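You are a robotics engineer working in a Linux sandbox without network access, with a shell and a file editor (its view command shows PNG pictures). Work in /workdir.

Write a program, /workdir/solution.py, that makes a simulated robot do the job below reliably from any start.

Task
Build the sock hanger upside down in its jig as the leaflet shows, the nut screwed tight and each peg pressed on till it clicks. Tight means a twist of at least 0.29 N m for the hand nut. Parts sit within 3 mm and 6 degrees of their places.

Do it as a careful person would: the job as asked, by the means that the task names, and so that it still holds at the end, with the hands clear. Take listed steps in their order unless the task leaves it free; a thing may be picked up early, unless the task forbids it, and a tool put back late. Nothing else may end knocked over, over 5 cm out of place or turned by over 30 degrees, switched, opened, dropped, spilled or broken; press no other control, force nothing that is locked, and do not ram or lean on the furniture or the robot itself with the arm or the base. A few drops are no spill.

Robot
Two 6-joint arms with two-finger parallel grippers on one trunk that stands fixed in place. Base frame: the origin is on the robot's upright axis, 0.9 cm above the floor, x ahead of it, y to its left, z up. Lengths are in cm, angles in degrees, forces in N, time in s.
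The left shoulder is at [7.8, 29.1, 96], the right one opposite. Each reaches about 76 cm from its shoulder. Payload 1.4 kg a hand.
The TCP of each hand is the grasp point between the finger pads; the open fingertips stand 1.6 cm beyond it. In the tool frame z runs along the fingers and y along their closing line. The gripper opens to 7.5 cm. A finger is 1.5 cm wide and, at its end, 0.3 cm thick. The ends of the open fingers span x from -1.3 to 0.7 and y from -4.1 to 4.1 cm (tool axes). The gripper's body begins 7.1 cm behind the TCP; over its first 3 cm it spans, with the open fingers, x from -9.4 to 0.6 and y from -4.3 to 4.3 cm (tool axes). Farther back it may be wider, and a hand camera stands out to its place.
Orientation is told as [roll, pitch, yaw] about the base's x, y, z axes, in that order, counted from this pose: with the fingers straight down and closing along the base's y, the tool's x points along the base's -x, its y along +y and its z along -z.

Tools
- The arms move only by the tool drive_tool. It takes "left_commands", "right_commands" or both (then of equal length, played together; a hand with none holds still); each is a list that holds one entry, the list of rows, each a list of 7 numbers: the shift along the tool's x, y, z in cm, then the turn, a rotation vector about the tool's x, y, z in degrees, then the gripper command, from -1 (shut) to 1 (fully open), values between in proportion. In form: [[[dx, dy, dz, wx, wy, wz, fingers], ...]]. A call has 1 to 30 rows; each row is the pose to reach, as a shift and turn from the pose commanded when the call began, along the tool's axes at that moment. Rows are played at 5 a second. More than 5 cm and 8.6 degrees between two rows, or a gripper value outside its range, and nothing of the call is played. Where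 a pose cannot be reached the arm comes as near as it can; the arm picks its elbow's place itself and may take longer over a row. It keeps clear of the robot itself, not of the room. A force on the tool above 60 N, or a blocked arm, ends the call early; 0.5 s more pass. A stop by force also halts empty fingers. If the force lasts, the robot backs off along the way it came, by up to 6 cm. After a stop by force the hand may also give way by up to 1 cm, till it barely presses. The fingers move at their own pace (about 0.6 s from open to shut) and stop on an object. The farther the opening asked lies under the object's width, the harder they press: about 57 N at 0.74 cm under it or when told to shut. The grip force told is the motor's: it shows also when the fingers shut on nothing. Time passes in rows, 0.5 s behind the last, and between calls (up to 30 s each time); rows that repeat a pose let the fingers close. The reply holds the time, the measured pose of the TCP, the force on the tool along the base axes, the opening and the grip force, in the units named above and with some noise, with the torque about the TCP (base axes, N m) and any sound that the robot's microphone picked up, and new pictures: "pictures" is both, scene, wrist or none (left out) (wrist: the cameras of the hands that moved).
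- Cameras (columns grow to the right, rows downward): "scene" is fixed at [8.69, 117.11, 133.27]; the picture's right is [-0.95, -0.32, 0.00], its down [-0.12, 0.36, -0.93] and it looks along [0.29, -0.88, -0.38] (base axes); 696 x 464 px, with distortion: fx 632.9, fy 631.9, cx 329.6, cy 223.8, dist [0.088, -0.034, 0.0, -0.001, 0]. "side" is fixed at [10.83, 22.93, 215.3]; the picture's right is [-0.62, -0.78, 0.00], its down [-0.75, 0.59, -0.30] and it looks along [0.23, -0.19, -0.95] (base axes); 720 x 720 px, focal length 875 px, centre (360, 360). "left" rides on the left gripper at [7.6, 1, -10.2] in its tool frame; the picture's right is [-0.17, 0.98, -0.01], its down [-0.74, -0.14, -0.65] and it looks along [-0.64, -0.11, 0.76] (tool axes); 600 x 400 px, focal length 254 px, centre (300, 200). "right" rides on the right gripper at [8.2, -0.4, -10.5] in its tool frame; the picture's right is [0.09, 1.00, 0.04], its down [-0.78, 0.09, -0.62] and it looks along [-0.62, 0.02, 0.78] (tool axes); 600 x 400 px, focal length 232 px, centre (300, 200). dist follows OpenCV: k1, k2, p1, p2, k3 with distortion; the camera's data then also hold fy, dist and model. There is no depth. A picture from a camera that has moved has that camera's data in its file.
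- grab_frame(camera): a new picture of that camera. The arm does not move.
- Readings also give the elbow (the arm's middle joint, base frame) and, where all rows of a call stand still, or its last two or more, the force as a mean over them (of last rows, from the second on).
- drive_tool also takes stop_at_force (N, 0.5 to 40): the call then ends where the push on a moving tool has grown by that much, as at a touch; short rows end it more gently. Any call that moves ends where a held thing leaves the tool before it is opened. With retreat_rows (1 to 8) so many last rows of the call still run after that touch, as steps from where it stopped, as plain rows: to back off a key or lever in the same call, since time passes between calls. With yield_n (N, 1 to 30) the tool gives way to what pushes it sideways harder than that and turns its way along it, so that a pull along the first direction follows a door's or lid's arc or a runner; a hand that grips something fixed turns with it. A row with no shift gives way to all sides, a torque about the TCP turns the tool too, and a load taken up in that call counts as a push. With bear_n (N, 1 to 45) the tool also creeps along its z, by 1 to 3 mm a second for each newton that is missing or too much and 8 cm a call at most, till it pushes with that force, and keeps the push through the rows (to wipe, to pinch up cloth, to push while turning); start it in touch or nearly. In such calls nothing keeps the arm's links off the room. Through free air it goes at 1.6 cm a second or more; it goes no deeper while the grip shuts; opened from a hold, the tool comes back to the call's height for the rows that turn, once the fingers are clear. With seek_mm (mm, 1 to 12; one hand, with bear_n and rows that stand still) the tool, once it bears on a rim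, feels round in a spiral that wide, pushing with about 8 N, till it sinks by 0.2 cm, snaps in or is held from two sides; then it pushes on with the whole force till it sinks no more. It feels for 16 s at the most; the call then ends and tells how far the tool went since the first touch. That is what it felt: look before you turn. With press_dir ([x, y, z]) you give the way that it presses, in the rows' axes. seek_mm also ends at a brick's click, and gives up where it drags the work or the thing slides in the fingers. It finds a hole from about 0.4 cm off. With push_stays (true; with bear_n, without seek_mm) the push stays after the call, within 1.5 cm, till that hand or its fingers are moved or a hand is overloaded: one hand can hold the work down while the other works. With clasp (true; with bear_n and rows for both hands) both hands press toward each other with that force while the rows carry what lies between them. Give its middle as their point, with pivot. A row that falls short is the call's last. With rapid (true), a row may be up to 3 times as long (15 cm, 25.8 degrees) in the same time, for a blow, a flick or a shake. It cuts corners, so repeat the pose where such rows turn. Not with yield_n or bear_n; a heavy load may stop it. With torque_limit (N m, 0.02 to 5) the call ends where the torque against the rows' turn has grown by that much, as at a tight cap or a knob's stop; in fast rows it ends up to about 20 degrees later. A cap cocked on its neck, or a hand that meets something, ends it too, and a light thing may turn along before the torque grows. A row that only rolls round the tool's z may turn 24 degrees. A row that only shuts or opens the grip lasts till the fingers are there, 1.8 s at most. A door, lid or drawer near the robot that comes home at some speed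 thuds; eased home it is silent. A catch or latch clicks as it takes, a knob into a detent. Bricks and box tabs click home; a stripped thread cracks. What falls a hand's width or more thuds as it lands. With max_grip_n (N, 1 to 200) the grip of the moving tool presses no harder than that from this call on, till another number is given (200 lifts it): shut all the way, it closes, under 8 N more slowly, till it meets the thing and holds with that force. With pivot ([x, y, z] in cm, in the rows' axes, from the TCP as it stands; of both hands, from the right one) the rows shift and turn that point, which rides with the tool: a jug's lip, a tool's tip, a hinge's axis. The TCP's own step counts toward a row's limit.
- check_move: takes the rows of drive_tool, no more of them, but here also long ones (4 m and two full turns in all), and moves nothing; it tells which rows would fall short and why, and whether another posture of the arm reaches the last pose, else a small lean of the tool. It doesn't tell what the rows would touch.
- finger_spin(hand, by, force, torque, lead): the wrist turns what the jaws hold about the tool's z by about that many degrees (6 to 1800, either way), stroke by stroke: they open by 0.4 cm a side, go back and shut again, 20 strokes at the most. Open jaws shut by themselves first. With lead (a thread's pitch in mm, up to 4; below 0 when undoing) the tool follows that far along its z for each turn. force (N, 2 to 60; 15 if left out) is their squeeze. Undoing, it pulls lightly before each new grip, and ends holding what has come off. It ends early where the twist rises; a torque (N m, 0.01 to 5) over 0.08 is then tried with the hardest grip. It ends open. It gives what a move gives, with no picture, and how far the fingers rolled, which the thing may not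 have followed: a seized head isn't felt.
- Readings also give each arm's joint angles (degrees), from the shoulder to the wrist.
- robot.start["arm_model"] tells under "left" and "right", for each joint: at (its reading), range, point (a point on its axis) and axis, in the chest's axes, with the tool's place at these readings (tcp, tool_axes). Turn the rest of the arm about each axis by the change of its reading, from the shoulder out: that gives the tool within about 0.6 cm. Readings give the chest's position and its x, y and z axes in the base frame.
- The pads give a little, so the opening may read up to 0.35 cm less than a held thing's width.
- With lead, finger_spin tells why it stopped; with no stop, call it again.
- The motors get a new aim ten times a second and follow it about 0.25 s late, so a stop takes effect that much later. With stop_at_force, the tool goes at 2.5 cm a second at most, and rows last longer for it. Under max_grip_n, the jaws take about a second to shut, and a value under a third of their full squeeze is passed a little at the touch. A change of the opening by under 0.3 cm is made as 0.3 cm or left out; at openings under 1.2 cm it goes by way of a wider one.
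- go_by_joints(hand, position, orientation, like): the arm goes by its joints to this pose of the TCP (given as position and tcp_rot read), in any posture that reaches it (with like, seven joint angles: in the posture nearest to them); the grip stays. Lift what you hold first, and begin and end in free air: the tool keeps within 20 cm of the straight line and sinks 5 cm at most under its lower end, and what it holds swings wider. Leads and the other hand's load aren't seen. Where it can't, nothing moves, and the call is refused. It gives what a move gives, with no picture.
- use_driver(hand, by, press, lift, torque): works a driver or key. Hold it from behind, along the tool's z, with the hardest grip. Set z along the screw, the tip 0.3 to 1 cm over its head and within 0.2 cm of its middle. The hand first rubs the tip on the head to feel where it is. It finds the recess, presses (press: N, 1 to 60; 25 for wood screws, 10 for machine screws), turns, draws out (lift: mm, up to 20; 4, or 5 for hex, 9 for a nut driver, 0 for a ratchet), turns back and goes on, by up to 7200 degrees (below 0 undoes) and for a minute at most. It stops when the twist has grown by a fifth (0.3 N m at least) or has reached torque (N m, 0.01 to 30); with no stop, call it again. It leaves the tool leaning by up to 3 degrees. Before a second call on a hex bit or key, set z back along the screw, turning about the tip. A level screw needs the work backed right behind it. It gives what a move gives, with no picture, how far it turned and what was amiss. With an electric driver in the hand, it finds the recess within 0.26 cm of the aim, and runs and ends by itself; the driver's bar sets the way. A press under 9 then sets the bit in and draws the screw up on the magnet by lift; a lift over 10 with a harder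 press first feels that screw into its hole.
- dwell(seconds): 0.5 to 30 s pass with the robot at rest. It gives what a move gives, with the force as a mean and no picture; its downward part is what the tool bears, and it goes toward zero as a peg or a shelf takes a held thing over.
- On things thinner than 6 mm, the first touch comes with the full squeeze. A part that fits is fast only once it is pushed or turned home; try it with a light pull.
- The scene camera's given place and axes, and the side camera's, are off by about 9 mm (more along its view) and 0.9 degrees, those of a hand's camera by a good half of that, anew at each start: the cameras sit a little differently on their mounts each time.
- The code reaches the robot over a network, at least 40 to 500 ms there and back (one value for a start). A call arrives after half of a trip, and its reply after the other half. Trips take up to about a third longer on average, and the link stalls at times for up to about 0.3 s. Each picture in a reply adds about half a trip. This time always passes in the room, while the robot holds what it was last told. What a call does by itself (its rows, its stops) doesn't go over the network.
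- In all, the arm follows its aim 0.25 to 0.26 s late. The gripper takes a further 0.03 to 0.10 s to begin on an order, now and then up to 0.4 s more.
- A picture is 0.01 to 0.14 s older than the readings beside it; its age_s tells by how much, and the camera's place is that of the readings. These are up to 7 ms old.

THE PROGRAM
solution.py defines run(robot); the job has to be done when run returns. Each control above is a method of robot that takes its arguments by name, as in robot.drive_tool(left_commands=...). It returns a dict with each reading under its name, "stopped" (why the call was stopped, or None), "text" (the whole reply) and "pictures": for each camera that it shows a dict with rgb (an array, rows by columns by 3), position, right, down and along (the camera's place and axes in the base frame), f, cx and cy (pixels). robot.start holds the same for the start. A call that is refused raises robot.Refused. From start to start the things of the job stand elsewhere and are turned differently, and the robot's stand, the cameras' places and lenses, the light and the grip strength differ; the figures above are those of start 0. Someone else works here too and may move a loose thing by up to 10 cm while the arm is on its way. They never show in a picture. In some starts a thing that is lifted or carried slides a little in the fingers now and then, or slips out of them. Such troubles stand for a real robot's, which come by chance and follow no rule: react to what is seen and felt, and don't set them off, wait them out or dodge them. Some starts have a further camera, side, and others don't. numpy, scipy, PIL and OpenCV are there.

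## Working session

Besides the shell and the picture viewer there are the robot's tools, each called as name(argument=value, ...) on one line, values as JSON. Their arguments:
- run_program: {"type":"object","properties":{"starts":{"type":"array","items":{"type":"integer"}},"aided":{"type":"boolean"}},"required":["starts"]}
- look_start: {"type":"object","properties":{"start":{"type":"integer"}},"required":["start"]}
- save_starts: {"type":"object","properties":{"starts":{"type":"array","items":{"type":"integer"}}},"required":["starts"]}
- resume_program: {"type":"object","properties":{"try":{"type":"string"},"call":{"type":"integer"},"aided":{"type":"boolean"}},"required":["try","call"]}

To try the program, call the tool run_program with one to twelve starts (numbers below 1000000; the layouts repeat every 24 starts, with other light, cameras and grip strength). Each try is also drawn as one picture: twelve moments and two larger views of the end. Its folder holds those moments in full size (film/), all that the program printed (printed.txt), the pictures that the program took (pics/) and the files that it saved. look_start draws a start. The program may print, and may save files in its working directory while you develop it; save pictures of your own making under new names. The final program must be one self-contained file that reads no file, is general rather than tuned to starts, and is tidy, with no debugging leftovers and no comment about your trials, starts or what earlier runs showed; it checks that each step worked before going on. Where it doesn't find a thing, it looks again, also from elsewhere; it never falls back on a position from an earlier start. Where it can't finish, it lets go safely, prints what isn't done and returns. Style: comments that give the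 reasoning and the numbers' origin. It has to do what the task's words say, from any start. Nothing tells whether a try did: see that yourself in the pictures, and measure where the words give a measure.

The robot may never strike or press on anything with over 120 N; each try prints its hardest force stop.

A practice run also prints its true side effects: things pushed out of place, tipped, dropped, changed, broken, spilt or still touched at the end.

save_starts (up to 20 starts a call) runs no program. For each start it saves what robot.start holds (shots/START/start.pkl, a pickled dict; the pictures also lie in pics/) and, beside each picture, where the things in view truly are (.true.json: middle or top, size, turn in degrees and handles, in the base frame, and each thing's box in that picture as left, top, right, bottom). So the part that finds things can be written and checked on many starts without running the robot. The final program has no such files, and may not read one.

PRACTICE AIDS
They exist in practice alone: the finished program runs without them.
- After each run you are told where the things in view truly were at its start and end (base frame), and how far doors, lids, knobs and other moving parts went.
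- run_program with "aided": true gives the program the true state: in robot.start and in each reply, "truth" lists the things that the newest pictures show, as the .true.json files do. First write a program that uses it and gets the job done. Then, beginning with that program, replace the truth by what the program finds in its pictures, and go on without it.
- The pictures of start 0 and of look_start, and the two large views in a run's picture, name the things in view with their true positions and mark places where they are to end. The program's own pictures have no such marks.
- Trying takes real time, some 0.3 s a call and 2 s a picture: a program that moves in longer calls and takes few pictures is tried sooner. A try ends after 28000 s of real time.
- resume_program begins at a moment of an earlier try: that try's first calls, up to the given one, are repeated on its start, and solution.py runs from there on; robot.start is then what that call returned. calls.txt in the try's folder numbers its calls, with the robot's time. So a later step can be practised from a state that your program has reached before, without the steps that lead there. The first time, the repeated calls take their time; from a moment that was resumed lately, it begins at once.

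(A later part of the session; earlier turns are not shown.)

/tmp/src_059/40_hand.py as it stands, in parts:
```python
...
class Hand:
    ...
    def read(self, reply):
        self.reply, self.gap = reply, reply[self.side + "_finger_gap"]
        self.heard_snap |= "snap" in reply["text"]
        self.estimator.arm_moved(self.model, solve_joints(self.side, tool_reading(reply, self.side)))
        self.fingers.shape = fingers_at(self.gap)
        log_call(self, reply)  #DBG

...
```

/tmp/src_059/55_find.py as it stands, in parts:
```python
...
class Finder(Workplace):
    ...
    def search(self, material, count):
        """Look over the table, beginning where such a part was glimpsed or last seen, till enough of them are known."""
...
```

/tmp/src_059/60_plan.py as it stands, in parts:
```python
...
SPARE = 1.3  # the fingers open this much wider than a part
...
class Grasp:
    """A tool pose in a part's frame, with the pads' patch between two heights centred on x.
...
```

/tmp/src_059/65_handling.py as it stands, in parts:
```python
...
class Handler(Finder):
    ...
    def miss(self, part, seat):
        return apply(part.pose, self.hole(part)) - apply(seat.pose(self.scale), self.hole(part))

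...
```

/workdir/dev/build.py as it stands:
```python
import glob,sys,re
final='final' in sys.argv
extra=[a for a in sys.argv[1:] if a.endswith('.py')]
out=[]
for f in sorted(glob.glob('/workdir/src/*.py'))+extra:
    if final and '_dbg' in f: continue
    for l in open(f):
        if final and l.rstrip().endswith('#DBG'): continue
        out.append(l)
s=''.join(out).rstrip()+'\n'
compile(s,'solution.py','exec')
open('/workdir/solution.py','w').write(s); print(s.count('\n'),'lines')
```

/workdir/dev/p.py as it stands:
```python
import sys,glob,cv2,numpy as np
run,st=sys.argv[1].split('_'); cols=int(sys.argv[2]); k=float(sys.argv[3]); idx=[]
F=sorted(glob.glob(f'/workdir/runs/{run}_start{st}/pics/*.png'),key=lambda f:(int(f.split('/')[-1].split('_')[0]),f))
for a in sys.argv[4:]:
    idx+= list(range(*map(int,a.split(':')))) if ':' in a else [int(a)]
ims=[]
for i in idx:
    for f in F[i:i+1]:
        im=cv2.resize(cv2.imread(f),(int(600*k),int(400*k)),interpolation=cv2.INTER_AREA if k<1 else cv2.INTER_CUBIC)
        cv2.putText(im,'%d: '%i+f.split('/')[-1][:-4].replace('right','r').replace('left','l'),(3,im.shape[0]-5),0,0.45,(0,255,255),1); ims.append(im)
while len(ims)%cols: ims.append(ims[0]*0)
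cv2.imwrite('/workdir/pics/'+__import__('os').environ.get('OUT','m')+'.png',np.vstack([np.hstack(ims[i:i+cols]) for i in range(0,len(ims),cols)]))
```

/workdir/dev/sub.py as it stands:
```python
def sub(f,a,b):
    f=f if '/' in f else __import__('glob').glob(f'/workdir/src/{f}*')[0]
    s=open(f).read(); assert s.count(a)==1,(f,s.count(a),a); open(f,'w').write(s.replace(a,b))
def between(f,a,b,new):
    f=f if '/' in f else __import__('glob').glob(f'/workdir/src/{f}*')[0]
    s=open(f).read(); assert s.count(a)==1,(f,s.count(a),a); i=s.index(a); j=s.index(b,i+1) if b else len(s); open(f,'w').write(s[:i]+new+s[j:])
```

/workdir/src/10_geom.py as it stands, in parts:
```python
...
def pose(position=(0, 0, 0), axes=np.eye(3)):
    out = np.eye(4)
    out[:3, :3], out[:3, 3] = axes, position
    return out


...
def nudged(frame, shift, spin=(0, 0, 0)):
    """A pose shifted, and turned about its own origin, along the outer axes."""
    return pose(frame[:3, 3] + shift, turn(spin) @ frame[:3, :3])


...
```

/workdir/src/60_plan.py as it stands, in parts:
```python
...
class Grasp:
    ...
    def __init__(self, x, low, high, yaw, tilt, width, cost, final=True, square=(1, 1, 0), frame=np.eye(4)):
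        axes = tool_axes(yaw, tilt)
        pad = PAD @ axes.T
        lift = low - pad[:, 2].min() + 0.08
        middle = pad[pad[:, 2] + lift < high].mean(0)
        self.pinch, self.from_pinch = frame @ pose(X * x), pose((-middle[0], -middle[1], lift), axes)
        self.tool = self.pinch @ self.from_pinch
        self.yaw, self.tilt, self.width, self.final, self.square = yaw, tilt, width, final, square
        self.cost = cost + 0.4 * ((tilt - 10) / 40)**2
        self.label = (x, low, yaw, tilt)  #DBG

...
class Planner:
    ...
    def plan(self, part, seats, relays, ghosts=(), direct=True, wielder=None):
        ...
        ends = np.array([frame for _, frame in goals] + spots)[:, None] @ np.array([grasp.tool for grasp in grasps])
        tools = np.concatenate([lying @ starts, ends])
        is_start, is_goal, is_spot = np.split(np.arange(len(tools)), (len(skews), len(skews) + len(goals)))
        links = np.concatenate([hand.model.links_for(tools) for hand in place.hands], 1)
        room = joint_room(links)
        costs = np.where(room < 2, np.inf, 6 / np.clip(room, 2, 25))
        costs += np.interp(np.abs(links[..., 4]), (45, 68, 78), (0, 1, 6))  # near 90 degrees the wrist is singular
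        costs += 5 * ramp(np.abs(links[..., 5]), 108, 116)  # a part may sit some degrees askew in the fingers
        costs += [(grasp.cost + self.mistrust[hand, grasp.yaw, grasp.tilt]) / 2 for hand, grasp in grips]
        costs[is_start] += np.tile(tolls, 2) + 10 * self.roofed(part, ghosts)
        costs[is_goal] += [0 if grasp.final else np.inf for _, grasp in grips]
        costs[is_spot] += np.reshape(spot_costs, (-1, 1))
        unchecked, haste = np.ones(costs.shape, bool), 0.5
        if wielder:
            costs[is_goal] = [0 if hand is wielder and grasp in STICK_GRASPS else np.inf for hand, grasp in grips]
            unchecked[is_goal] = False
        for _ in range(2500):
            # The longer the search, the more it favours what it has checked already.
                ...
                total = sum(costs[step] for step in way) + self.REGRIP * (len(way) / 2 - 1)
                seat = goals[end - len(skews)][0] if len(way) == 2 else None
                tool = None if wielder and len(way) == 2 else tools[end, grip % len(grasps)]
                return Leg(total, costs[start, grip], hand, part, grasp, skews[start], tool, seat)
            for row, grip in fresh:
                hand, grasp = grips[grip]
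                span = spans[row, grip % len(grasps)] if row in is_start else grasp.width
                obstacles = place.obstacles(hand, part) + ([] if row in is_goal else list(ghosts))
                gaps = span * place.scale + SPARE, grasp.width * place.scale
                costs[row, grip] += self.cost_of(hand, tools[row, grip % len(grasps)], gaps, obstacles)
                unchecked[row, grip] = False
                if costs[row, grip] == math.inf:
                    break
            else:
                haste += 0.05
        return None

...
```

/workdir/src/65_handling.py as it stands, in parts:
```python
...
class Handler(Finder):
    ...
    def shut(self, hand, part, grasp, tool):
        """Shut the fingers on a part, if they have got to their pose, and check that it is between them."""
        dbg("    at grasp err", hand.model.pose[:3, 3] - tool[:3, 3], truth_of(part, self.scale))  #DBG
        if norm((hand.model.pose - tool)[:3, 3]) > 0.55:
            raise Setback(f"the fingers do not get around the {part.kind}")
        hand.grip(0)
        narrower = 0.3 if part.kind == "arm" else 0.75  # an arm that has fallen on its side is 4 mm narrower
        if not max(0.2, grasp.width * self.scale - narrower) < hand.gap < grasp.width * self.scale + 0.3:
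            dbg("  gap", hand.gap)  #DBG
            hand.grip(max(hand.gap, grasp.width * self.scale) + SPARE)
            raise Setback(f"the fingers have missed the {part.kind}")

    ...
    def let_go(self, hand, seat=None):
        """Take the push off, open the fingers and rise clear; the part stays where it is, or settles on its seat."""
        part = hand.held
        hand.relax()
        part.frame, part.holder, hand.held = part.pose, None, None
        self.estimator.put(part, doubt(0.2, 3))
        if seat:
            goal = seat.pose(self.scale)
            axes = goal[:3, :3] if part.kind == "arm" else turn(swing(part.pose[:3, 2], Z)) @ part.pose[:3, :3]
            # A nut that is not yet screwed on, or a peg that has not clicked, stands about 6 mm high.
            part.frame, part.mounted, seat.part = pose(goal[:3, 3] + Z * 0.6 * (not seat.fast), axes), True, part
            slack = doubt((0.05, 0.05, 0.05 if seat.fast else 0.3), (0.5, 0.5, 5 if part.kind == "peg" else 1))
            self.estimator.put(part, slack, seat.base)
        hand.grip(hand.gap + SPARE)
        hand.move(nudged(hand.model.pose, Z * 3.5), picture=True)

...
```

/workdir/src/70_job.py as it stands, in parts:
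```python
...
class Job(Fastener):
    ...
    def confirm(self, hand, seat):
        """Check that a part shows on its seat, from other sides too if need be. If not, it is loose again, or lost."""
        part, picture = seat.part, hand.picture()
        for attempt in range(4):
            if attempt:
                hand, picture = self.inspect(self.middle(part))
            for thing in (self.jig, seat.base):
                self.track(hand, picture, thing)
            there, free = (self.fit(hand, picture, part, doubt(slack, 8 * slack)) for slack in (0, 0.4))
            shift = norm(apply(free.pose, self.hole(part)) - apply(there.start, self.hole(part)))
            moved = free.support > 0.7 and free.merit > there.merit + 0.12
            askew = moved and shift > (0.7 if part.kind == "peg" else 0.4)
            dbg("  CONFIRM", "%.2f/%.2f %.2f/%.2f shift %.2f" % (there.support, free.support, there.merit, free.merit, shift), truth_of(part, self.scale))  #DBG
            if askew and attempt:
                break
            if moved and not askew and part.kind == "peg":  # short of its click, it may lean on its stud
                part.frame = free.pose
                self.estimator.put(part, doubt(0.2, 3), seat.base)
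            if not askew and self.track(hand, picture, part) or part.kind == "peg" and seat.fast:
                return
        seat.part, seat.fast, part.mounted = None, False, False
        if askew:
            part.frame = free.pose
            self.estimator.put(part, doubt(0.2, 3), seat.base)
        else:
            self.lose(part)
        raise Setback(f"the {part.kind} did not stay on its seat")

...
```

View /workdir/pics/m.png

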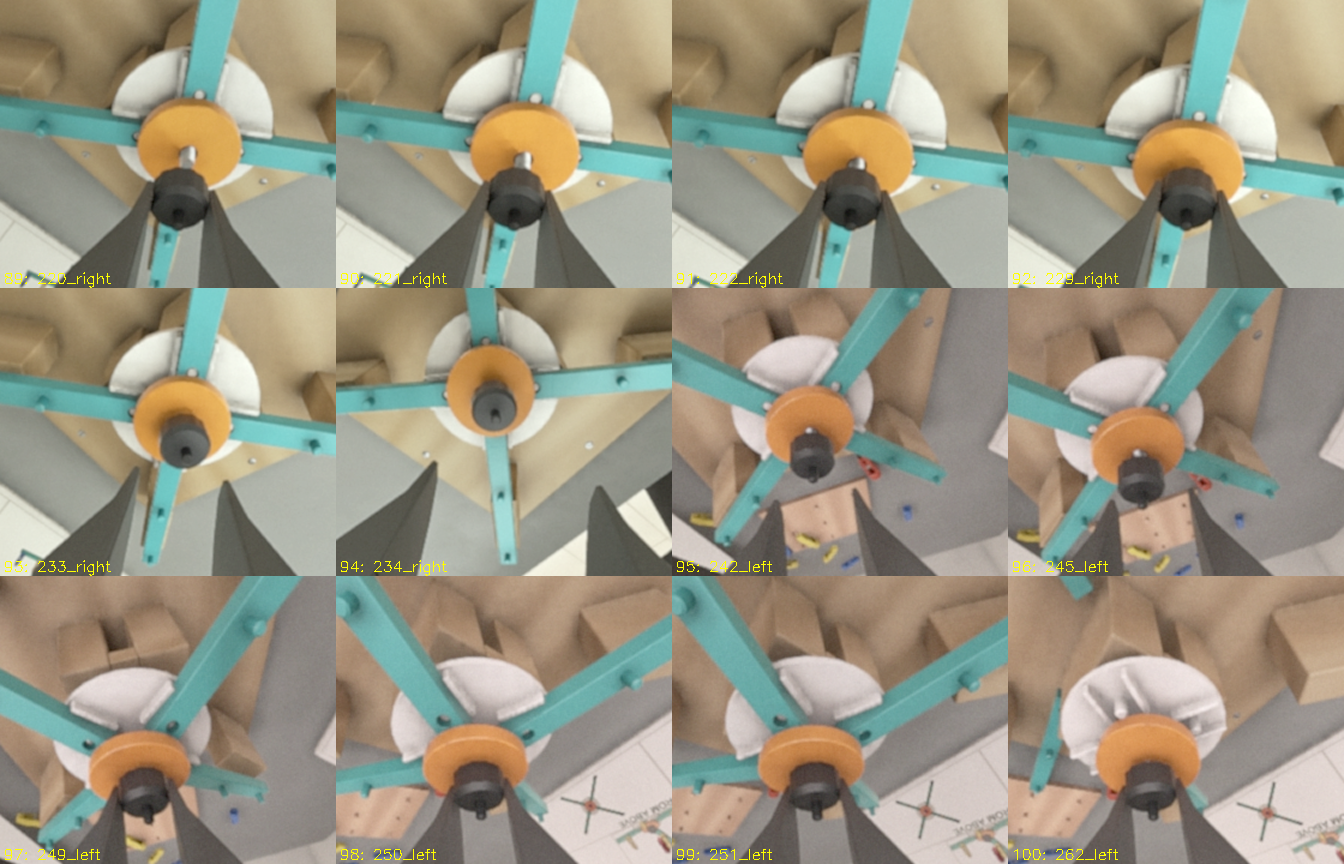

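```bash
cd /workdir; python dev/p.py 059_85 6 0.38 2 3 16:24 203:211; OUT=m2 python dev/p.py 059_21 6 0.38 2 113:203:4; grep -v '#DBG' src/62_rake.py; sed -n '/^def grasps_for/,/^class Planner/p' src/60_plan.py; sed -n '/    def obstacles/,/    def route/p' src/50_cell.py
```

```text
# ---------------------------------------------------------------------------
# Raking. A part that lies too far out or too tight for the open fingers is
# slid along: with the shut fingertips, or with a loose hanger arm for a stick.
# ---------------------------------------------------------------------------

TIP_RADIUS = 0.7  # of the stick's end; leaning fingertips come to about the same


class Floor:
    """The ground around a part that is to be slid. Places on it are complex numbers, counted from the part's middle."""

    CELL, REACH = 0.5, 36

    def __init__(self, place, part, ground):
        self.middle, cloud = place.middle(part), place.cloud(part)
        self.grid = level_grid(self.middle, self.REACH, self.CELL)
        level = min(place.heights(cloud).max(), PLATE * place.scale)
        self.middle[2] = place.table + level
        heights = place.heights(self.grid.reshape(-1, 3), ("jig", "board", "leaflet", *PARTS), part)
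        free = heights.reshape(self.grid.shape[:2]) < level + 0.5
        self.room = self.CELL * (ndimage.distance_transform_edt(free) - ndimage.distance_transform_edt(~free) + 0.5 - free)
        self.slope = np.tensordot((1j, 1), np.gradient(self.room), 1)
        self.rim = ndimage.map_coordinates(ground, np.moveaxis(self.grid[..., :2], 2, 0) + 120, order=0)
        # From above, the part counts as a bar with round ends.
        outline = (cloud - self.middle) @ (1, 1j, 0)
        self.axis = np.exp(0.5j * np.angle((outline**2).sum()))
        self.radius = np.ptp((outline / self.axis).imag) / 2
        self.half = max(np.ptp((outline / self.axis).real) / 2 - self.radius, 0)
        self.inertia = np.mean(np.abs(outline)**2)

    def at(self, values, places):
        return ndimage.map_coordinates(values, (np.array([places.imag, places.real]) + self.REACH) / self.CELL, order=1)

    def points(self, places):
        return self.middle + np.stack([places.real, places.imag, 0 * places.real], -1)

    def way_left(self):
        """How far it is from each place, round the walls, to an open one in easy reach.

        Tight passages count longer, and so do those far out: beyond 72 cm, not even a stick gets behind the part.
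        """
        near, *reaches = (norm((self.grid - point)[..., :2]) for point in (self.middle, *MOUNT.values()))
        reach = np.minimum(*reaches)
        faults = np.abs(reach - 38) - 11, 4.5 - np.minimum(self.room, self.rim), (4 - near) / 4
        left = 8 * np.maximum(faults, 0).sum(0)
        step = self.CELL * (np.interp(self.room, (0, 0.8, 2.7), (20, 3, 1)) + 5 * (self.rim == 0) + 3 * ramp(reach, 64, 72))
        for _ in range(100):
            straight, slant = (cv2.erode(left, cv2.getStructuringElement(form, (3, 3))) for form in (cv2.MORPH_CROSS, cv2.MORPH_RECT))
            left = np.min([left, straight + step, slant + math.sqrt(2) * step], 0)
        return left

    def nearest(self, tip, middle, axis):
        return middle + axis * np.clip(((tip - middle) / axis).real, -self.half, self.half)

    def slide(self, tip, way):
        """Push the part slowly, in thought, from where tips touch it; yields its spine every 2 mm, and whether it has jammed."""
        middle, axis, jammed = 0 * tip, self.axis + 0 * tip, False

        def shove(point, normal, force, depth):
            lever = np.conj(point - middle)
            spin = (lever * force).imag / self.inertia
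            amount = np.maximum(depth, 0) / ((force / normal).real + (lever * normal).imag * spin)
            return middle + amount * force, axis * np.exp(1j * amount * spin)

        while True:
            tip = tip + 0.2 * way
            gap = self.nearest(tip, middle, axis) - tip
            normal, depth = np.exp(1j * np.angle(gap)), self.radius + TIP_RADIUS - np.abs(gap)
            jammed = jammed | (depth > 0.6) | (self.at(self.room, tip) < TIP_RADIUS)
            force = normal * np.exp(1j * np.clip(np.angle(way / normal), -0.35, 0.35))  # within the cone of friction
            middle, axis = shove(tip + normal * TIP_RADIUS, normal, force, depth)
            for along in np.linspace(-self.half, self.half, 5):
                point = middle + axis * along
                normal = np.exp(1j * np.angle(self.at(self.slope, point)))
                middle, axis = shove(point, normal, normal, self.radius - self.at(self.room, point))
            yield np.array([middle - axis * self.half, middle, middle + axis * self.half]), jammed

    def strokes(self):
        """The strokes that bring the part on: their starts, their ends, and their mean gains if they stray by 4 mm."""
        way, share, stray = np.meshgrid(np.exp(1j * RAD * np.arange(0, 360, 20)), np.linspace(-0.75, 0.75, 7), (0, -0.4, 0.4))
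        aside = 1j * way * (share * (self.half * np.abs((self.axis / way).imag) + self.radius) + stray)
        line = aside + np.multiply.outer(np.arange(-10, 10, 0.1), way)
        touching = np.abs(self.nearest(line, 0, self.axis) - line) < self.radius + TIP_RADIUS
        touch, left = np.take_along_axis(line, touching.argmax(0)[None], 0)[0], self.way_left()
        before = self.at(left, self.axis * self.half * np.arange(-1, 2)).mean()
        found = []
        for steps, (spine, jammed) in zip(range(1, 41), self.slide(touch, way)):
            for run_up in (0.6, 2.5) if steps in (12, 24, 40) else ():  # leaning fingers need the longer one
                gain = np.where(jammed, -10, before - self.at(left, spine).mean(0)).mean(-1) - 0.1 * run_up
                start, end = ((touch + way * length)[..., 0] for length in (-run_up, 0.2 * steps))
                good = (gain > 0.5) & (self.at(self.room, start) > TIP_RADIUS)
                found.append((self.points(start[good]), self.points(end[good]), gain[good]))
        return [np.concatenate(column) for column in zip(*found)]


# A hand takes its tool from the pose start along shift; or else it first has to make the carry fetch, to get a stick.
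Stroke = collections.namedtuple("Stroke", "cost hand start shift fetch")


class Raker(Planner):
    def stroke_with(self, hand, load, starts, ends, gains):
        """The best of these strokes for a hand with shut fingers, or with a stick and its pose in the tool; or None.

        The fingers needn't close level for it, so the tool may roll its camera aside and lean far out.
        """
        place, tip = self.place, SHUT_TIP
        if load:
            tip = np.array(sorted(apply(load[1], load[0].shape.corners[0] * place.scale), key=norm)[4:])
        axes = np.array([tool_axes(heading(starts[0] - MOUNT[hand.side]) + swivel, tilt) @ turn(Z * roll) for swivel, tilt, roll in
                         itertools.product(range(-45, 46, 15), (-40, -20, 0, 20, 35, 44, 52, 60, 70), range(-100, 101, 25))])
        tools = np.array([pose((*-corners.mean(0)[:2], -corners[:, 2].min()), turned) for turned in axes for corners in [tip @ turned.T]])
        tools = np.tile(tools, (2, len(starts), 1, 1, 1))
        tools[..., :3, 3] += np.array([starts, ends])[:, :, None]
        room = joint_room(hand.model.links_for(tools)).min(0)
        costs = np.where(room < 2, np.inf, 8 / np.clip(room, 2, 25)) + 3 * (1 + axes[:, 2] @ unit(tip.mean(0)))
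        costs += [[self.mistrust[hand, heading(shift) // 45] - 3 * math.sqrt(gain)] for shift, gain in zip(ends - starts, gains)]
        unchecked, dislike, obstacles = np.ones(costs.shape, bool), np.zeros(costs.shape), place.obstacles(hand, load and load[0])
        for _ in range(1500):
            best = np.unravel_index((costs + unchecked * dislike).argmin(), costs.shape)
            start, shift = tools[0][best], (ends - starts)[best[0]]
            if costs[best] > 8:
                break
            if not unchecked[best]:
                return Stroke(costs[best], hand, start, shift, None)
            gap = 2 * ARM_HALF_WIDTH * bool(load)
            costs[best] += self.cost_of(hand, nudged(start, Z * 0.5), [gap], obstacles, load) / 2
            for share in (1, 0.66, 0.33):
                if costs[best] < math.inf:
                    fixed = [thing for thing in obstacles if thing.mounted or thing.kind not in PARTS]
                    costs[best] += self.cost_of(hand, nudged(start, shift * share + Z * 0.5), [gap], fixed, load) / 6
            unchecked[best] = False
            dislike[best[0]] += 0.1  # so the search spreads over other strokes and other leans
            dislike[:, best[1]] += 0.1
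        return None

    def stroke_for(self, part):
        """The next stroke that rakes a part in, or None."""
        place, options = self.place, []
        floor = Floor(place, part, self.free_table(()))
        strokes = floor.strokes()
        if not strokes[0].size:
            return None
        for hand in [hand for hand in place.hands if hand.held] or place.hands:
            options.append(self.stroke_with(hand, hand.load, *strokes))
            fetches = [self.plan(stick, (), True, wielder=hand) for stick in place.loose("teal") if stick is not part and not hand.held]
            fetch = min(filter(None, fetches), key=lambda leg: leg.cost, default=None)
            stroke = fetch and self.stroke_with(hand, (fetch.part, inverse(STICK_GRASPS[-1].tool)), *strokes)  # the shortest hold
            if stroke:
                options.append(stroke._replace(cost=stroke.cost + 1 + fetch.cost / 6 + self.mistrust[hand], fetch=fetch))
        return min(filter(None, options), key=lambda stroke: stroke.cost, default=None)


def grasps_for(kind):
    tilts = (-32, -24, -12, 0, 12, 24, 34, 44)
    if kind == "arm":
        body = [Grasp(x, 0.22, ARM_HEIGHT, yaw, tilt, 2 * ARM_HALF_WIDTH, cost + 0.3 * (yaw != 0), abs(x) < 3, Y)
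                for x, cost in ((-2.4, 0), (0.6, 0.7), (-4.2, 1.5), (3.6, 1.5)) for yaw in (0, 180) for tilt in tilts]
        return body + [Grasp(ARM_STUDS["yellow"], ARM_HEIGHT + 0.15, ARM_HEIGHT + STUD_HEIGHT, yaw, tilt, 2 * STUD_RADIUS, 6, False)
                       for yaw in (-120, -90, -60, 60, 90, 120) for tilt in (20, 32, 44)]
    if kind == "peg":
        across = [Grasp(x, low, 0.6, yaw, tilt, 2 * PEG_RADIUS, cost, low < -0.3 and x > 2.5, frame=LYING)
                  for x, low, cost in ((2.85, -0.47, 0), (3.7, -0.42, 1.0), (0.8, -0.55, 2.0), (2.6, 0.15, 6.0))
                  for yaw in (0, 180) for tilt in tilts + (-38, 48)]
        return across + [Grasp(PEG_LENGTH / 2, -0.32, 0.4, yaw + off, tilt, PEG_LENGTH, 3 + abs(off) / 5, False, (1, 1, 1), LYING)
                         for yaw in (90, -90) for off in (0, -15, 15) for tilt in (-20, 0, 20, 34, 44)]
    radius, low, high = {"disc": (DISC_RADIUS, 0.2, DISC_HEIGHT), "nut": (NUT_RADIUS, 0.3, 1.3)}.get(kind, (PEG_RADIUS, 1.5, 4.2))
    return [Grasp(0, low, high, 0, tilt, 2 * radius, 0) for tilt in tilts]


GRASPS = {kind: grasps_for(kind) for kind in PARTS}
# Held by its end so, an arm stands out ahead on the camera's side, and hangs upright from a tool that leans far out.
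STICK_GRASPS = [grasp for grasp in GRASPS["arm"] if not grasp.final and grasp.tilt < -20 and inverse(grasp.tool)[0, 3] > 0]


@functools.lru_cache
def approaches(kind):
    """The tool poses, widths and costs of Grasp.askew, as tables by skew and grasp."""
    table = [[grasp.askew(kind, *skew) for grasp in GRASPS[kind]] for skew in SKEWS[kind]]
    return [np.array([[entry[k] for entry in row] for row in table]) for k in range(3)]


def bearing(part):
    """The frame that a loose part's grasps refer to: its own, but a peg's roll is left out."""
    if part.kind != "peg":
        return part.pose
    along = part.pose[:3, 2]
    level = unit(np.cross(along, Z))
    return pose(part.position, np.array([np.cross(level, along), level, along]).T)


# One carry: a hand grips a part and takes it to the tool pose end: on a seat, on the table if seat is None, and
# nowhere if end is None too. Of the cost of the part's whole way, risk is the share of this first grip.
Leg = collections.namedtuple("Leg", "cost risk hand part grasp skew end seat")


class Seat:
    """A part's place on the thing that carries it."""

    def __init__(self, base, frame):
        self.base, self.frame, self.part = base, frame, None
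        self.fast = self.tried = False  # whether the part is home for good, and whether that has been tried

    def pose(self, scale):
        return self.base.pose @ pose(self.frame[:3, 3] * scale, self.frame[:3, :3])


class Planner:
    def obstacles(self, hand, but=None):
        return [thing for thing in self.things if thing.holder is None and thing is not but] + [
            self.shelf, self.other(hand).berth]

    def route(self, hand, goal, gap):
```

View /workdir/pics/m.png

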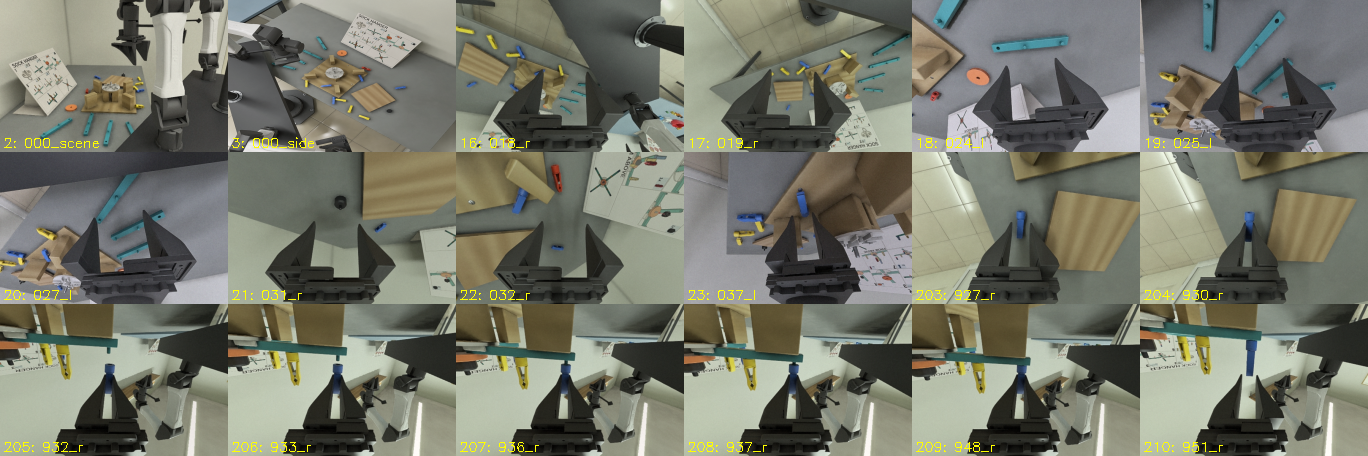

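View /workdir/pics/m2.png

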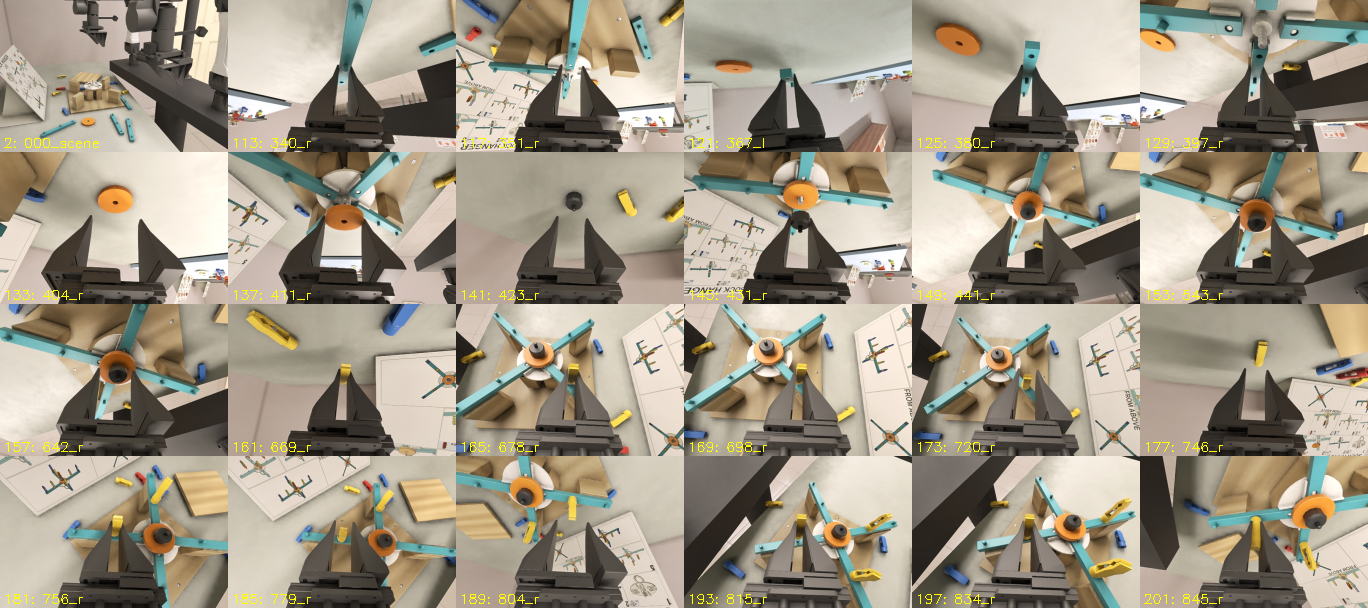

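```bash
cd /workdir; grep -n -B2 -A12 'FINGER_POINTS = ' src/40_hand.py | cut -c1-170; sed -n '/    def cost_at/,/    def obstacles/p' src/50_cell.py; grep -n 'SKEWS = \|SPARE = \|^PAD' -A2 src/60_plan.py | cut -c1-200; ls dev/*.py | tr '\n' ' '
```

```text
46-    PULSE_GAIN = np.array([0.25, 0.5, 0.5, 0.38, 0.28, 0.38])  # the share of a one-row pulse, beyond the lead, that it follows
47-    PULSE_SCATTER = np.array([0.09, 0.25, 0.25, 0.14, 0.08, 0.1])
48:    FINGER_POINTS = finger_points()
49-    SWIVEL_MOTOR = np.vstack([circle(3.1, out, sides=12) for out in np.linspace(3, 8.5, 5)])  # along the fifth joint's axis
50-
51-    def __init__(self, robot, side, estimator):
52-        self.robot, self.side, self.estimator = robot, side, estimator
53-        view = robot.start["pictures"][side]
54-        u, _, v = np.linalg.svd(np.transpose([view["right"], view["down"], view["along"]]))
55-        self.model = estimator.add_arm(side, inverse(tool_reading(robot.start, side)) @ pose(view["position"], u @ v))
56-        self.gains = white_balance(view["rgb"])
57-        self.fingers = Thing("fingers", fingers_at(self.OPEN), "dark", pose(), self.model, False)
58-        self.palm = Thing("palm", PALM, "dark", pose(), self.model, False)
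59-        self.body = body_points(self.model.bracket)
60-        self.park = np.array([60 if side == "left" else -60, -12, 14, 80, 0, 0.0])  # folded, out to its side
    def cost_at(self, hand, links, gap, obstacles, load=None, margin=0.0):
        """How tight a posture is among the obstacles; load is a part and its pose in the tool."""
        tool, points, room = hand.points(links, gap)
        if load is not None:
            cloud = apply(tool @ load[1], CLOUDS[load[0].kind] * self.scale)
            points, room = np.vstack([points, cloud]), np.append(room, np.full(len(cloud), 0.4))
        cost = crowding(((points[:, 2] - self.table - margin) / room).min())
        # The robot keeps its fingers 1.1 cm from its shelf, but goes by its motors, which may be a centimetre or two off.
        told = apply(chain(hand.side, hand.model.joints_for(links))[0] @ inverse(tool), points[:2 * len(hand.FINGER_POINTS)])
        cost += 4 * crowding(SHELF.distances(told, 3.2).min() - 1.2)
        for thing in obstacles:
            size = self.scale if thing.scales else 1.0
            extra = margin + {"leaflet": 1.5, "shelf": 1.3, "berth": 10.0}.get(thing.kind, 0.0)  # these are known less well
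            local = apply(inverse(thing.pose), points) / size
            near = norm(local - thing.shape.middle) < thing.shape.radius + 2 * room + extra
            if near.any():
                gaps = thing.shape.distances(local[near], 4 + extra) * size - extra
                loose = thing.kind in PARTS and not thing.mounted
                # A loose part may be brushed, though not trodden on.
                cost += min(crowding((gaps / room[near]).min()), 7 - 40 * min(gaps.min(), 0) if loose else math.inf)
        return cost

    def obstacles(self, hand, but=None):
7:PAD = np.array([(x, 0, z) for z in np.arange(-0.5, 1.6, 0.1) for x in np.arange(0.5, -0.7 + 0.845 * (z - 1.58), -0.1)])
8:PAD_LENGTH = 2.6  # of a finger, level, as far as it comes down beside a part
9:SPARE = 1.3  # the fingers open this much wider than a part
10-# A lying peg's level frame (x toward its jaws, z up) in its own, where x is the side that is up.
11-LYING = pose(axes=np.array([Z, -Y, X]).T)
--
14:SKEWS = dict.fromkeys(PARTS, list(itertools.product(ALL_ROUND, [0]))) | {
15-    "arm": list(itertools.product(range(-40, 41, 20), [0])), "peg": list(itertools.product(range(-50, 51, 10), (-15, 0, 15)))}
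16-
dev/base0.py dev/base1.py dev/blk.py dev/brief.py dev/build.py dev/ck.py dev/dims.py dev/dims_it.py dev/exp1.py dev/exp1_run.py dev/exp2.py dev/exp3.py dev/exp4.py dev/exp5.py dev/exp6.py dev/exp7.py dev/exp8.py dev/exp9.py dev/exp_truth.py dev/explore1.py dev/finger_ba.py dev/fitcal.py dev/holdset.py dev/leads.py dev/lib.py dev/mont.py dev/offline.py dev/ortho.py dev/p.py dev/pegs.py dev/plot.py dev/ready.py dev/resume.py dev/resume2.py dev/run1.py dev/showlog.py dev/sub.py dev/t_brute.py dev/t_drag.py dev/t_find.py dev/t_fingers.py dev/t_hold.py dev/t_hold2.py dev/t_hover.py dev/t_lift.py dev/t_plan.py dev/t_seat.py dev/t_spot.py dev/t_stick.py dev/t_tilt.py dev/t_touch.py dev/t_twist.py dev/t_under.py dev/t_yaw.py dev/unpick.py dev/unused.py dev/v.py 
```

```bash
cd /workdir; sed -n '/^def finger_points/,/^def body_points/p' src/40_hand.py; cat dev/ready.py
```

```text
def finger_points():
    """Points on the +y finger, each with the room it wants: little at the tip, which the camera guides."""
    out = []
    for z in (1.58, 1.15, 0.6, 0.0, -0.6, -1.3, -2.2, -3.1, -4.0, -5.3, -6.3):
        far = np.interp(z, (-5.3, -4.0, -1.06, 1.58), (-9.4, -5.6, -2.93, -0.7))
        inner, outer = (np.interp(z, (-5.0, -1.06, 1.58), ys) for ys in ((0.33, 0.07, 0.0), (2.4, 0.75, 0.28)))
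        room = np.interp(z, (-5.3, 0.0, 1.58), (0.7, 0.3, 0.22))
        out += [(x, y, z, room) for x in np.linspace(far, 0.55, 3 if z > 1 else 5 if z > -1 else 8) for y in (inner, outer)]
    return np.array(out)


def body_points(camera):


def run(robot):
    job = Job(robot)
    try:
        job.persist(job.survey); job.persist(job.take_stock)
        for k in range(12):
            try:
                if job.make_ready(): break
            except job.troubles as e:
                dbg('SETBACK', e); job.recover()
            checkpoint(job, 'ready%d' % k)
    finally:
        flush_pic()
```

```bash
cd /workdir; python - <<'E'
import glob,re,collections,pickle
import numpy as np
A=collections.defaultdict(list)
for f in sorted(glob.glob('/workdir/runs/0[45]*/dbg.txt')):
    if int(f.split('/')[3][:3])<45: continue
    L=open(f).read().split('\n'); arms=[]; P=[]; kind=None
    for l in L:
        if l.startswith('PICK'): kind=l.split()[1]; x=re.search(r'\((\S+), (\S+),',l).groups()
        if l.startswith('  lifted gap'):
            g=float(l.split()[2])
            if kind=='disc': arms.append((g+0.1)/5.52)
            if kind=='peg': P.append((x,g))
    if arms:
        for x,g in P: A[x].append(round(g/arms[-1]*20)/20)
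for k,v in A.items(): print(k,sorted(collections.Counter(v).items()))
E
```

```text
('2.85', '-0.47') [(1.05, 453), (1.1, 23), (1.25, 1), (1.3, 26), (1.35, 17), (1.4, 6), (1.45, 2), (1.5, 3), (1.6, 1)]
('3.7', '-0.42') [(1.05, 37), (1.1, 2)]
('2.6', '0.15') [(1.05, 7)]
('0.8', '-0.55') [(1.5, 11), (1.55, 5), (1.6, 1), (1.8, 1), (1.85, 1)]
('2.665', '-0.32') [(5.25, 9), (5.3, 13), (5.35, 8), (5.4, 4)]
```

```bash
cd /workdir; cat > /tmp/e.py <<'E'
exec(open('/workdir/dev/sub.py').read())
sub('60','''        self.cost = cost + 0.4 * ((tilt - 10) / 40)**2
''','''        self.cost, self.spot, self.widest = cost + 0.4 * ((tilt - 10) / 40)**2, (x, low), width + 0.3
''')
sub('60','''        return across + [Grasp(PEG''','''        for grasp in across:
            if grasp.spot[0] > 2:  # on the jaws: with a wider gap, a pin of the board would be between the fingers too
                grasp.widest = 1.44
        return across + [Grasp(PEG''')
sub('60','''self.mistrust[hand, grasp.yaw, grasp.tilt]) / 2 for hand, grasp in grips]''','''self.mistrust[hand, grasp.yaw, grasp.tilt]) / 2 for hand, grasp in grips]
        costs[is_start] += [self.mistrust[grasp.spot] for _, grasp in grips]''')
sub('60','''                gaps = span * place.scale + SPARE, grasp.width * place.scale
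''','''                steps = int((span + SPARE - grasp.width) / 1.2) * (row in is_start)  # so fine that no pin fits between
                gaps = np.linspace(span * place.scale + SPARE, grasp.width * place.scale, 2 + steps)
''')
sub('65','''< hand.gap < grasp.width * self.scale + 0.3:
''','''< hand.gap < grasp.widest * self.scale:
            self.planner.mistrust[grasp.spot] += 3 * (hand.gap >= grasp.widest * self.scale)
''')
sub('65','''            # A nut that is not yet screwed on, or a peg that has not clicked, stands about 6 mm high.
            part.frame, part.mounted, seat.part = pose(goal[:3, 3] + Z * 0.6 * (not seat.fast), axes), True, part
''','''            # A nut that is not yet screwed on, or a peg that has not clicked, stands 6 mm high or more.
            rise = 0 if seat.fast else np.clip(self.miss(part, seat)[2], 0.6, 0.9)
            part.frame, part.mounted, seat.part = pose(goal[:3, 3] + Z * rise, axes), True, part
''')
sub('70','''            askew = moved and shift > (0.7 if part.kind == "peg" else 0.4)
''','''            askew = moved and shift > {"peg": 0.7, "nut": 1.2}.get(part.kind, 0.4)  # less, and its pin may still hold it
''')
sub('70','''            if moved and not askew and part.kind == "peg":  # short of its click, it may lean on its stud
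                part.frame = free.pose
''','''            if moved and not askew and part.kind in ("peg", "nut"):  # till they are fast, one may lean, the other stand high
                part.frame = free.pose if part.kind == "peg" else nudged(part.pose, Z * (free.pose - part.pose)[2, 3])
''')
E
python /tmp/e.py; grep -h -B12 '^SAVED dark0.5' runs/05[12]*/dbg.txt | grep -E '^  (land|sink|CONFIRM)' | cut -c1-95 | tail -n 24; grep -h -A12 '^TIGHTEN' runs/05[12]*/dbg.txt | grep '^  stroke' | cut -c1-30 | tr '\n' ' '; python dev/build.py dev/ready.py
```

```text
  land [ 0.13 -0.08  0.81] want [0.   0.   1.18] TRUE-est [-0.13  0.51  0.34] tilt 7/0 yaw -82.
  CONFIRM 0.93/0.93 0.72/0.70 shift 0.30 TRUE-est [0.1  0.44 0.44] tilt 0/0 yaw -82.0/49 foot [
  land [-0.09  0.07  0.76] want [0.   0.   1.19] TRUE-est [ 0.34 -0.18  0.08] tilt 1/0 yaw 50.0
  CONFIRM 0.97/0.97 0.71/0.70 shift 0.19 TRUE-est [ 0.15 -0.1   0.24] tilt 0/0 yaw 50.0/-12 foo
  land [-0.02 -0.03  0.74] want [0.   0.   1.18] TRUE-est [0.32 0.45 0.06] tilt 1/1 yaw 169.0/7
  CONFIRM 1.00/0.96 0.71/0.70 shift 0.23 TRUE-est [0.2  0.42 0.11] tilt 0/0 yaw 169.0/72 foot [
  land [-0.08  0.04  0.81] want [0.  0.  1.2] TRUE-est [ 0.35 -0.73 -0.05] tilt 1/1 yaw 55.0/-2
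  CONFIRM 0.99/0.99 0.79/0.80 shift 0.21 TRUE-est [ 0.26 -0.72  0.05] tilt 0/0 yaw 55.0/-2 foot
  land [-0.1   0.05  0.77] want [0.   0.   1.28] TRUE-est [-0.39 -0.16 -0.03] tilt 0/1 yaw -166
  CONFIRM 0.92/0.92 0.77/0.80 shift 0.24 TRUE-est [-0.48 -0.13  0.13] tilt 0/0 yaw -166.0/133 f
  land [-0.07  0.03  0.72] want [0.   0.   1.19] TRUE-est [0.32 0.63 0.27] tilt 1/1 yaw -19.0/-
  CONFIRM 0.98/0.98 0.76/0.79 shift 0.27 TRUE-est [0.21 0.6  0.25] tilt 0/0 yaw -19.0/-23 foot 
  land [ 0.02 -0.03  0.83] want [0.   0.   1.23] TRUE-est [-0.23  0.38  0.85] tilt 1/1 yaw 33.0
  CONFIRM 0.94/0.96 0.73/0.74 shift 0.26 TRUE-est [-0.38  0.27  0.96] tilt 0/0 yaw 33.0/-34 foo
  land [-0.07 -0.03  0.75] want [0.   0.   1.18] TRUE-est [ 0.44  0.03 -0.13] tilt 0/1 yaw -54.
  CONFIRM 1.00/1.00 0.76/0.77 shift 0.11 TRUE-est [ 0.39  0.08 -0.08] tilt 0/0 yaw -54.0/-29 fo
  land [-0.05  0.03  0.71] want [0.   0.   1.19] TRUE-est [ 0.18 -0.47  0.02] tilt 1/1 yaw 179.
  CONFIRM 0.99/0.96 0.77/0.81 shift 0.10 TRUE-est [ 0.04 -0.46  0.12] tilt 0/0 yaw 179.0/-63 fo
  land [-0.03 -0.06  0.75] want [0.   0.   1.19] TRUE-est [ 0.53 -0.25  0.2 ] tilt 2/0 yaw -138
  CONFIRM 0.89/0.87 0.68/0.70 shift 0.16 TRUE-est [ 0.34 -0.38  0.22] tilt 0/0 yaw -138.0/35 fo
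  land [-0.02 -0.05  0.65] want [0.   0.   1.21] TRUE-est [ 0.53  0.14 -0.04] tilt 1/1 yaw 167.
  CONFIRM 0.93/0.93 0.69/0.69 shift 0.07 TRUE-est [0.5  0.1  0.01] tilt 0/0 yaw 167.0/75 foot [
  land [-0.09 -0.07  0.84] want [0.   0.   1.29] TRUE-est [ 0.11 -0.51 -0.11] tilt 0/0 yaw -29.
  CONFIRM 0.90/0.89 0.69/0.71 shift 0.25 TRUE-est [ 0.02 -0.66  0.12] tilt 0/0 yaw -29.0/-9 foo
  stroke [-0.02 -0.02  0.93] T   stroke [-0.02 -0.01  0.96] T   stroke [-0.01 -0.02  0.88] T   stroke [0.   0.01 0.8 ] TRUE   stroke [-0.04 -0.02  0.95] T   stroke [ 0.04 -0.    1.03] T   stroke [0.01 0.01 0.86] TRUE   stroke [0.01 0.02 0.77] TRUE   stroke [-0.03 -0.01  0.82] T   stroke [-0.01 -0.01  0.77] T   stroke [-0.03 -0.01  0.79] T   stroke [-0.03  0.03  0.77] T   stroke [-0.01 -0.01  0.83] T   stroke [0.02 0.   0.72] TRUE   stroke [-0.03 -0.02  0.67] T   stroke [0.02 0.   0.73] TRUE   stroke [0.02 0.01 0.45] TRUE   stroke [-0.02 -0.03  0.69] T   stroke [-0.    0.02  0.84] T 2955 lines
```

run_program(starts=[21,85], aided=true)

```text
start 21: the program ran to its end; ended at 338 s after 104 calls; force stops 0; side effects: none; picture: runs/060_start21/film.png
truly, at the start (base frame, cm): hanger arm middle [34.0, 13.3, 74.9], turned 66.0 degrees; hanger arm middle [24.8, -7.2, 74.9], turned -99.0 degrees; hanger arm middle [37.1, 7.8, 74.9], turned -100.0 degrees; hanger arm middle [59.2, 0.6, 74.9], turned 16.0 degrees; clamp disc middle [47.0, 1.1, 74.3], turned -174.0 degrees; swivel peg middle [31.0, -29.3, 75.5], turned -94.0 degrees; swivel peg middle [41.4, -36.8, 74.6], turned -101.0 degrees; swivel peg middle [18.7, -17.8, 74.6], turned -161.0 degrees; swivel peg middle [18.9, -32.4, 74.6], turned -12.0 degrees; swivel peg middle [53.4, -32.5, 74.6], turned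 -159.0 degrees; swivel peg middle [38.3, -29.2, 75.5], turned 155.0 degrees; swivel peg middle [44.9, -57.7, 74.6], turned 179.0 degrees; swivel peg middle [53.9, -10.8, 74.6], turned -86.0 degrees; hand nut middle [45.6, -20.7, 76.1], turned 73.0 degrees; swivel peg middle [50.2, -37.9, 74.6], turned -18.0 degrees; hanger hub middle [37.0, -18.9, 79.8], turned -100.0 degrees
truly, at the end (base frame, cm): hanger arm middle [48.5, 16.1, 74.9], turned -121.0 degrees; hanger arm middle [24.8, -7.2, 74.9], turned -99.0 degrees; hanger arm middle [36.4, 11.8, 74.9], turned 60.0 degrees; hanger arm middle [59.2, 0.6, 74.9], turned 16.0 degrees; clamp disc middle [47.0, 1.1, 74.3], turned -174.0 degrees; swivel peg middle [51.5, -51.9, 74.6], turned 150.0 degrees; swivel peg middle [41.4, -36.8, 74.6], turned -101.0 degrees; swivel peg middle [18.6, -10.8, 74.6], turned 177.0 degrees; swivel peg middle [18.9, -32.4, 74.6], turned -12.0 degrees; swivel peg middle [53.4, -32.5, 74.6], turned -159.0 degrees; swivel peg middle [47.5, -44.1, 74.6], turned 149.0 degrees; swivel peg middle [44.9, -57.7, 74.6], turned 179.0 degrees; swivel peg middle [53.9, -10.8, 74.6], turned -86.0 degrees; hand nut middle [39.2, -64.0, 75.1], turned 29.0 degrees; swivel peg middle [50.2, -37.9, 74.6], turned -18.0 degrees; pin board middle [31.1, -47.7, 74.6], turned -132.0 degrees

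start 85: the program ran to its end; ended at 271 s after 105 calls; force stops 0; side effects: none; picture: runs/060_start85/film.png
truly, at the start (base frame, cm): hanger arm middle [41.4, 24.6, 75.5], turned -57.0 degrees; hanger arm middle [22.7, 19.9, 75.5], turned -42.0 degrees; hanger arm middle [31.1, 24.3, 75.5], turned -61.0 degrees; hanger arm middle [50.4, 34.0, 75.5], turned 91.0 degrees; clamp disc middle [58.4, 19.7, 74.9], turned -55.0 degrees; swivel peg middle [30.2, 0.0, 75.7], turned -114.0 degrees; swivel peg middle [76.3, -21.4, 75.2], turned 170.0 degrees; swivel peg middle [42.8, -19.1, 75.2], turned 146.0 degrees; swivel peg middle [39.6, -5.7, 76.2], turned 167.0 degrees; swivel peg middle [44.9, -27.2, 75.2], turned 54.0 degrees; swivel peg middle [59.5, -6.5, 76.2], turned -67.0 degrees; swivel peg middle [49.0, -35.4, 75.2], turned 132.0 degrees; swivel peg middle [39.1, -18.1, 75.2], turned -114.0 degrees; hand nut middle [62.9, -35.8, 75.8], turned -84.0 degrees; swivel peg middle [65.8, 0.6, 75.2], turned 40.0 degrees; hanger hub middle [47.0, 1.1, 80.6], turned -59.0 degrees
truly, at the end (base frame, cm): hanger arm middle [41.4, 24.6, 75.5], turned -57.0 degrees; hanger arm middle [22.7, 19.8, 75.5], turned -42.0 degrees; hanger arm middle [31.1, 24.3, 75.5], turned -61.0 degrees; hanger arm middle [50.4, 34.0, 75.5], turned 91.0 degrees; clamp disc middle [58.4, 19.7, 74.9], turned -55.0 degrees; swivel peg middle [30.2, 0.0, 75.7], turned -114.0 degrees; swivel peg middle [69.1, -30.5, 75.2], turned -150.0 degrees; swivel peg middle [42.8, -19.1, 75.2], turned 146.0 degrees; swivel peg middle [40.1, 40.3, 75.2], turned 151.0 degrees; swivel peg middle [44.9, -27.2, 75.2], turned 54.0 degrees; swivel peg middle [57.3, -40.0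, 75.2], turned 150.0 degrees; swivel peg middle [49.0, -35.4, 75.2], turned 132.0 degrees; swivel peg middle [39.1, -18.1, 75.2], turned -114.0 degrees; hand nut middle [62.9, -35.8, 75.8], turned -84.0 degrees; swivel peg middle [65.8, 0.6, 75.2], turned 40.0 degrees; pin board middle [59.4, -23.0, 75.3], turned -79.0 degrees
```

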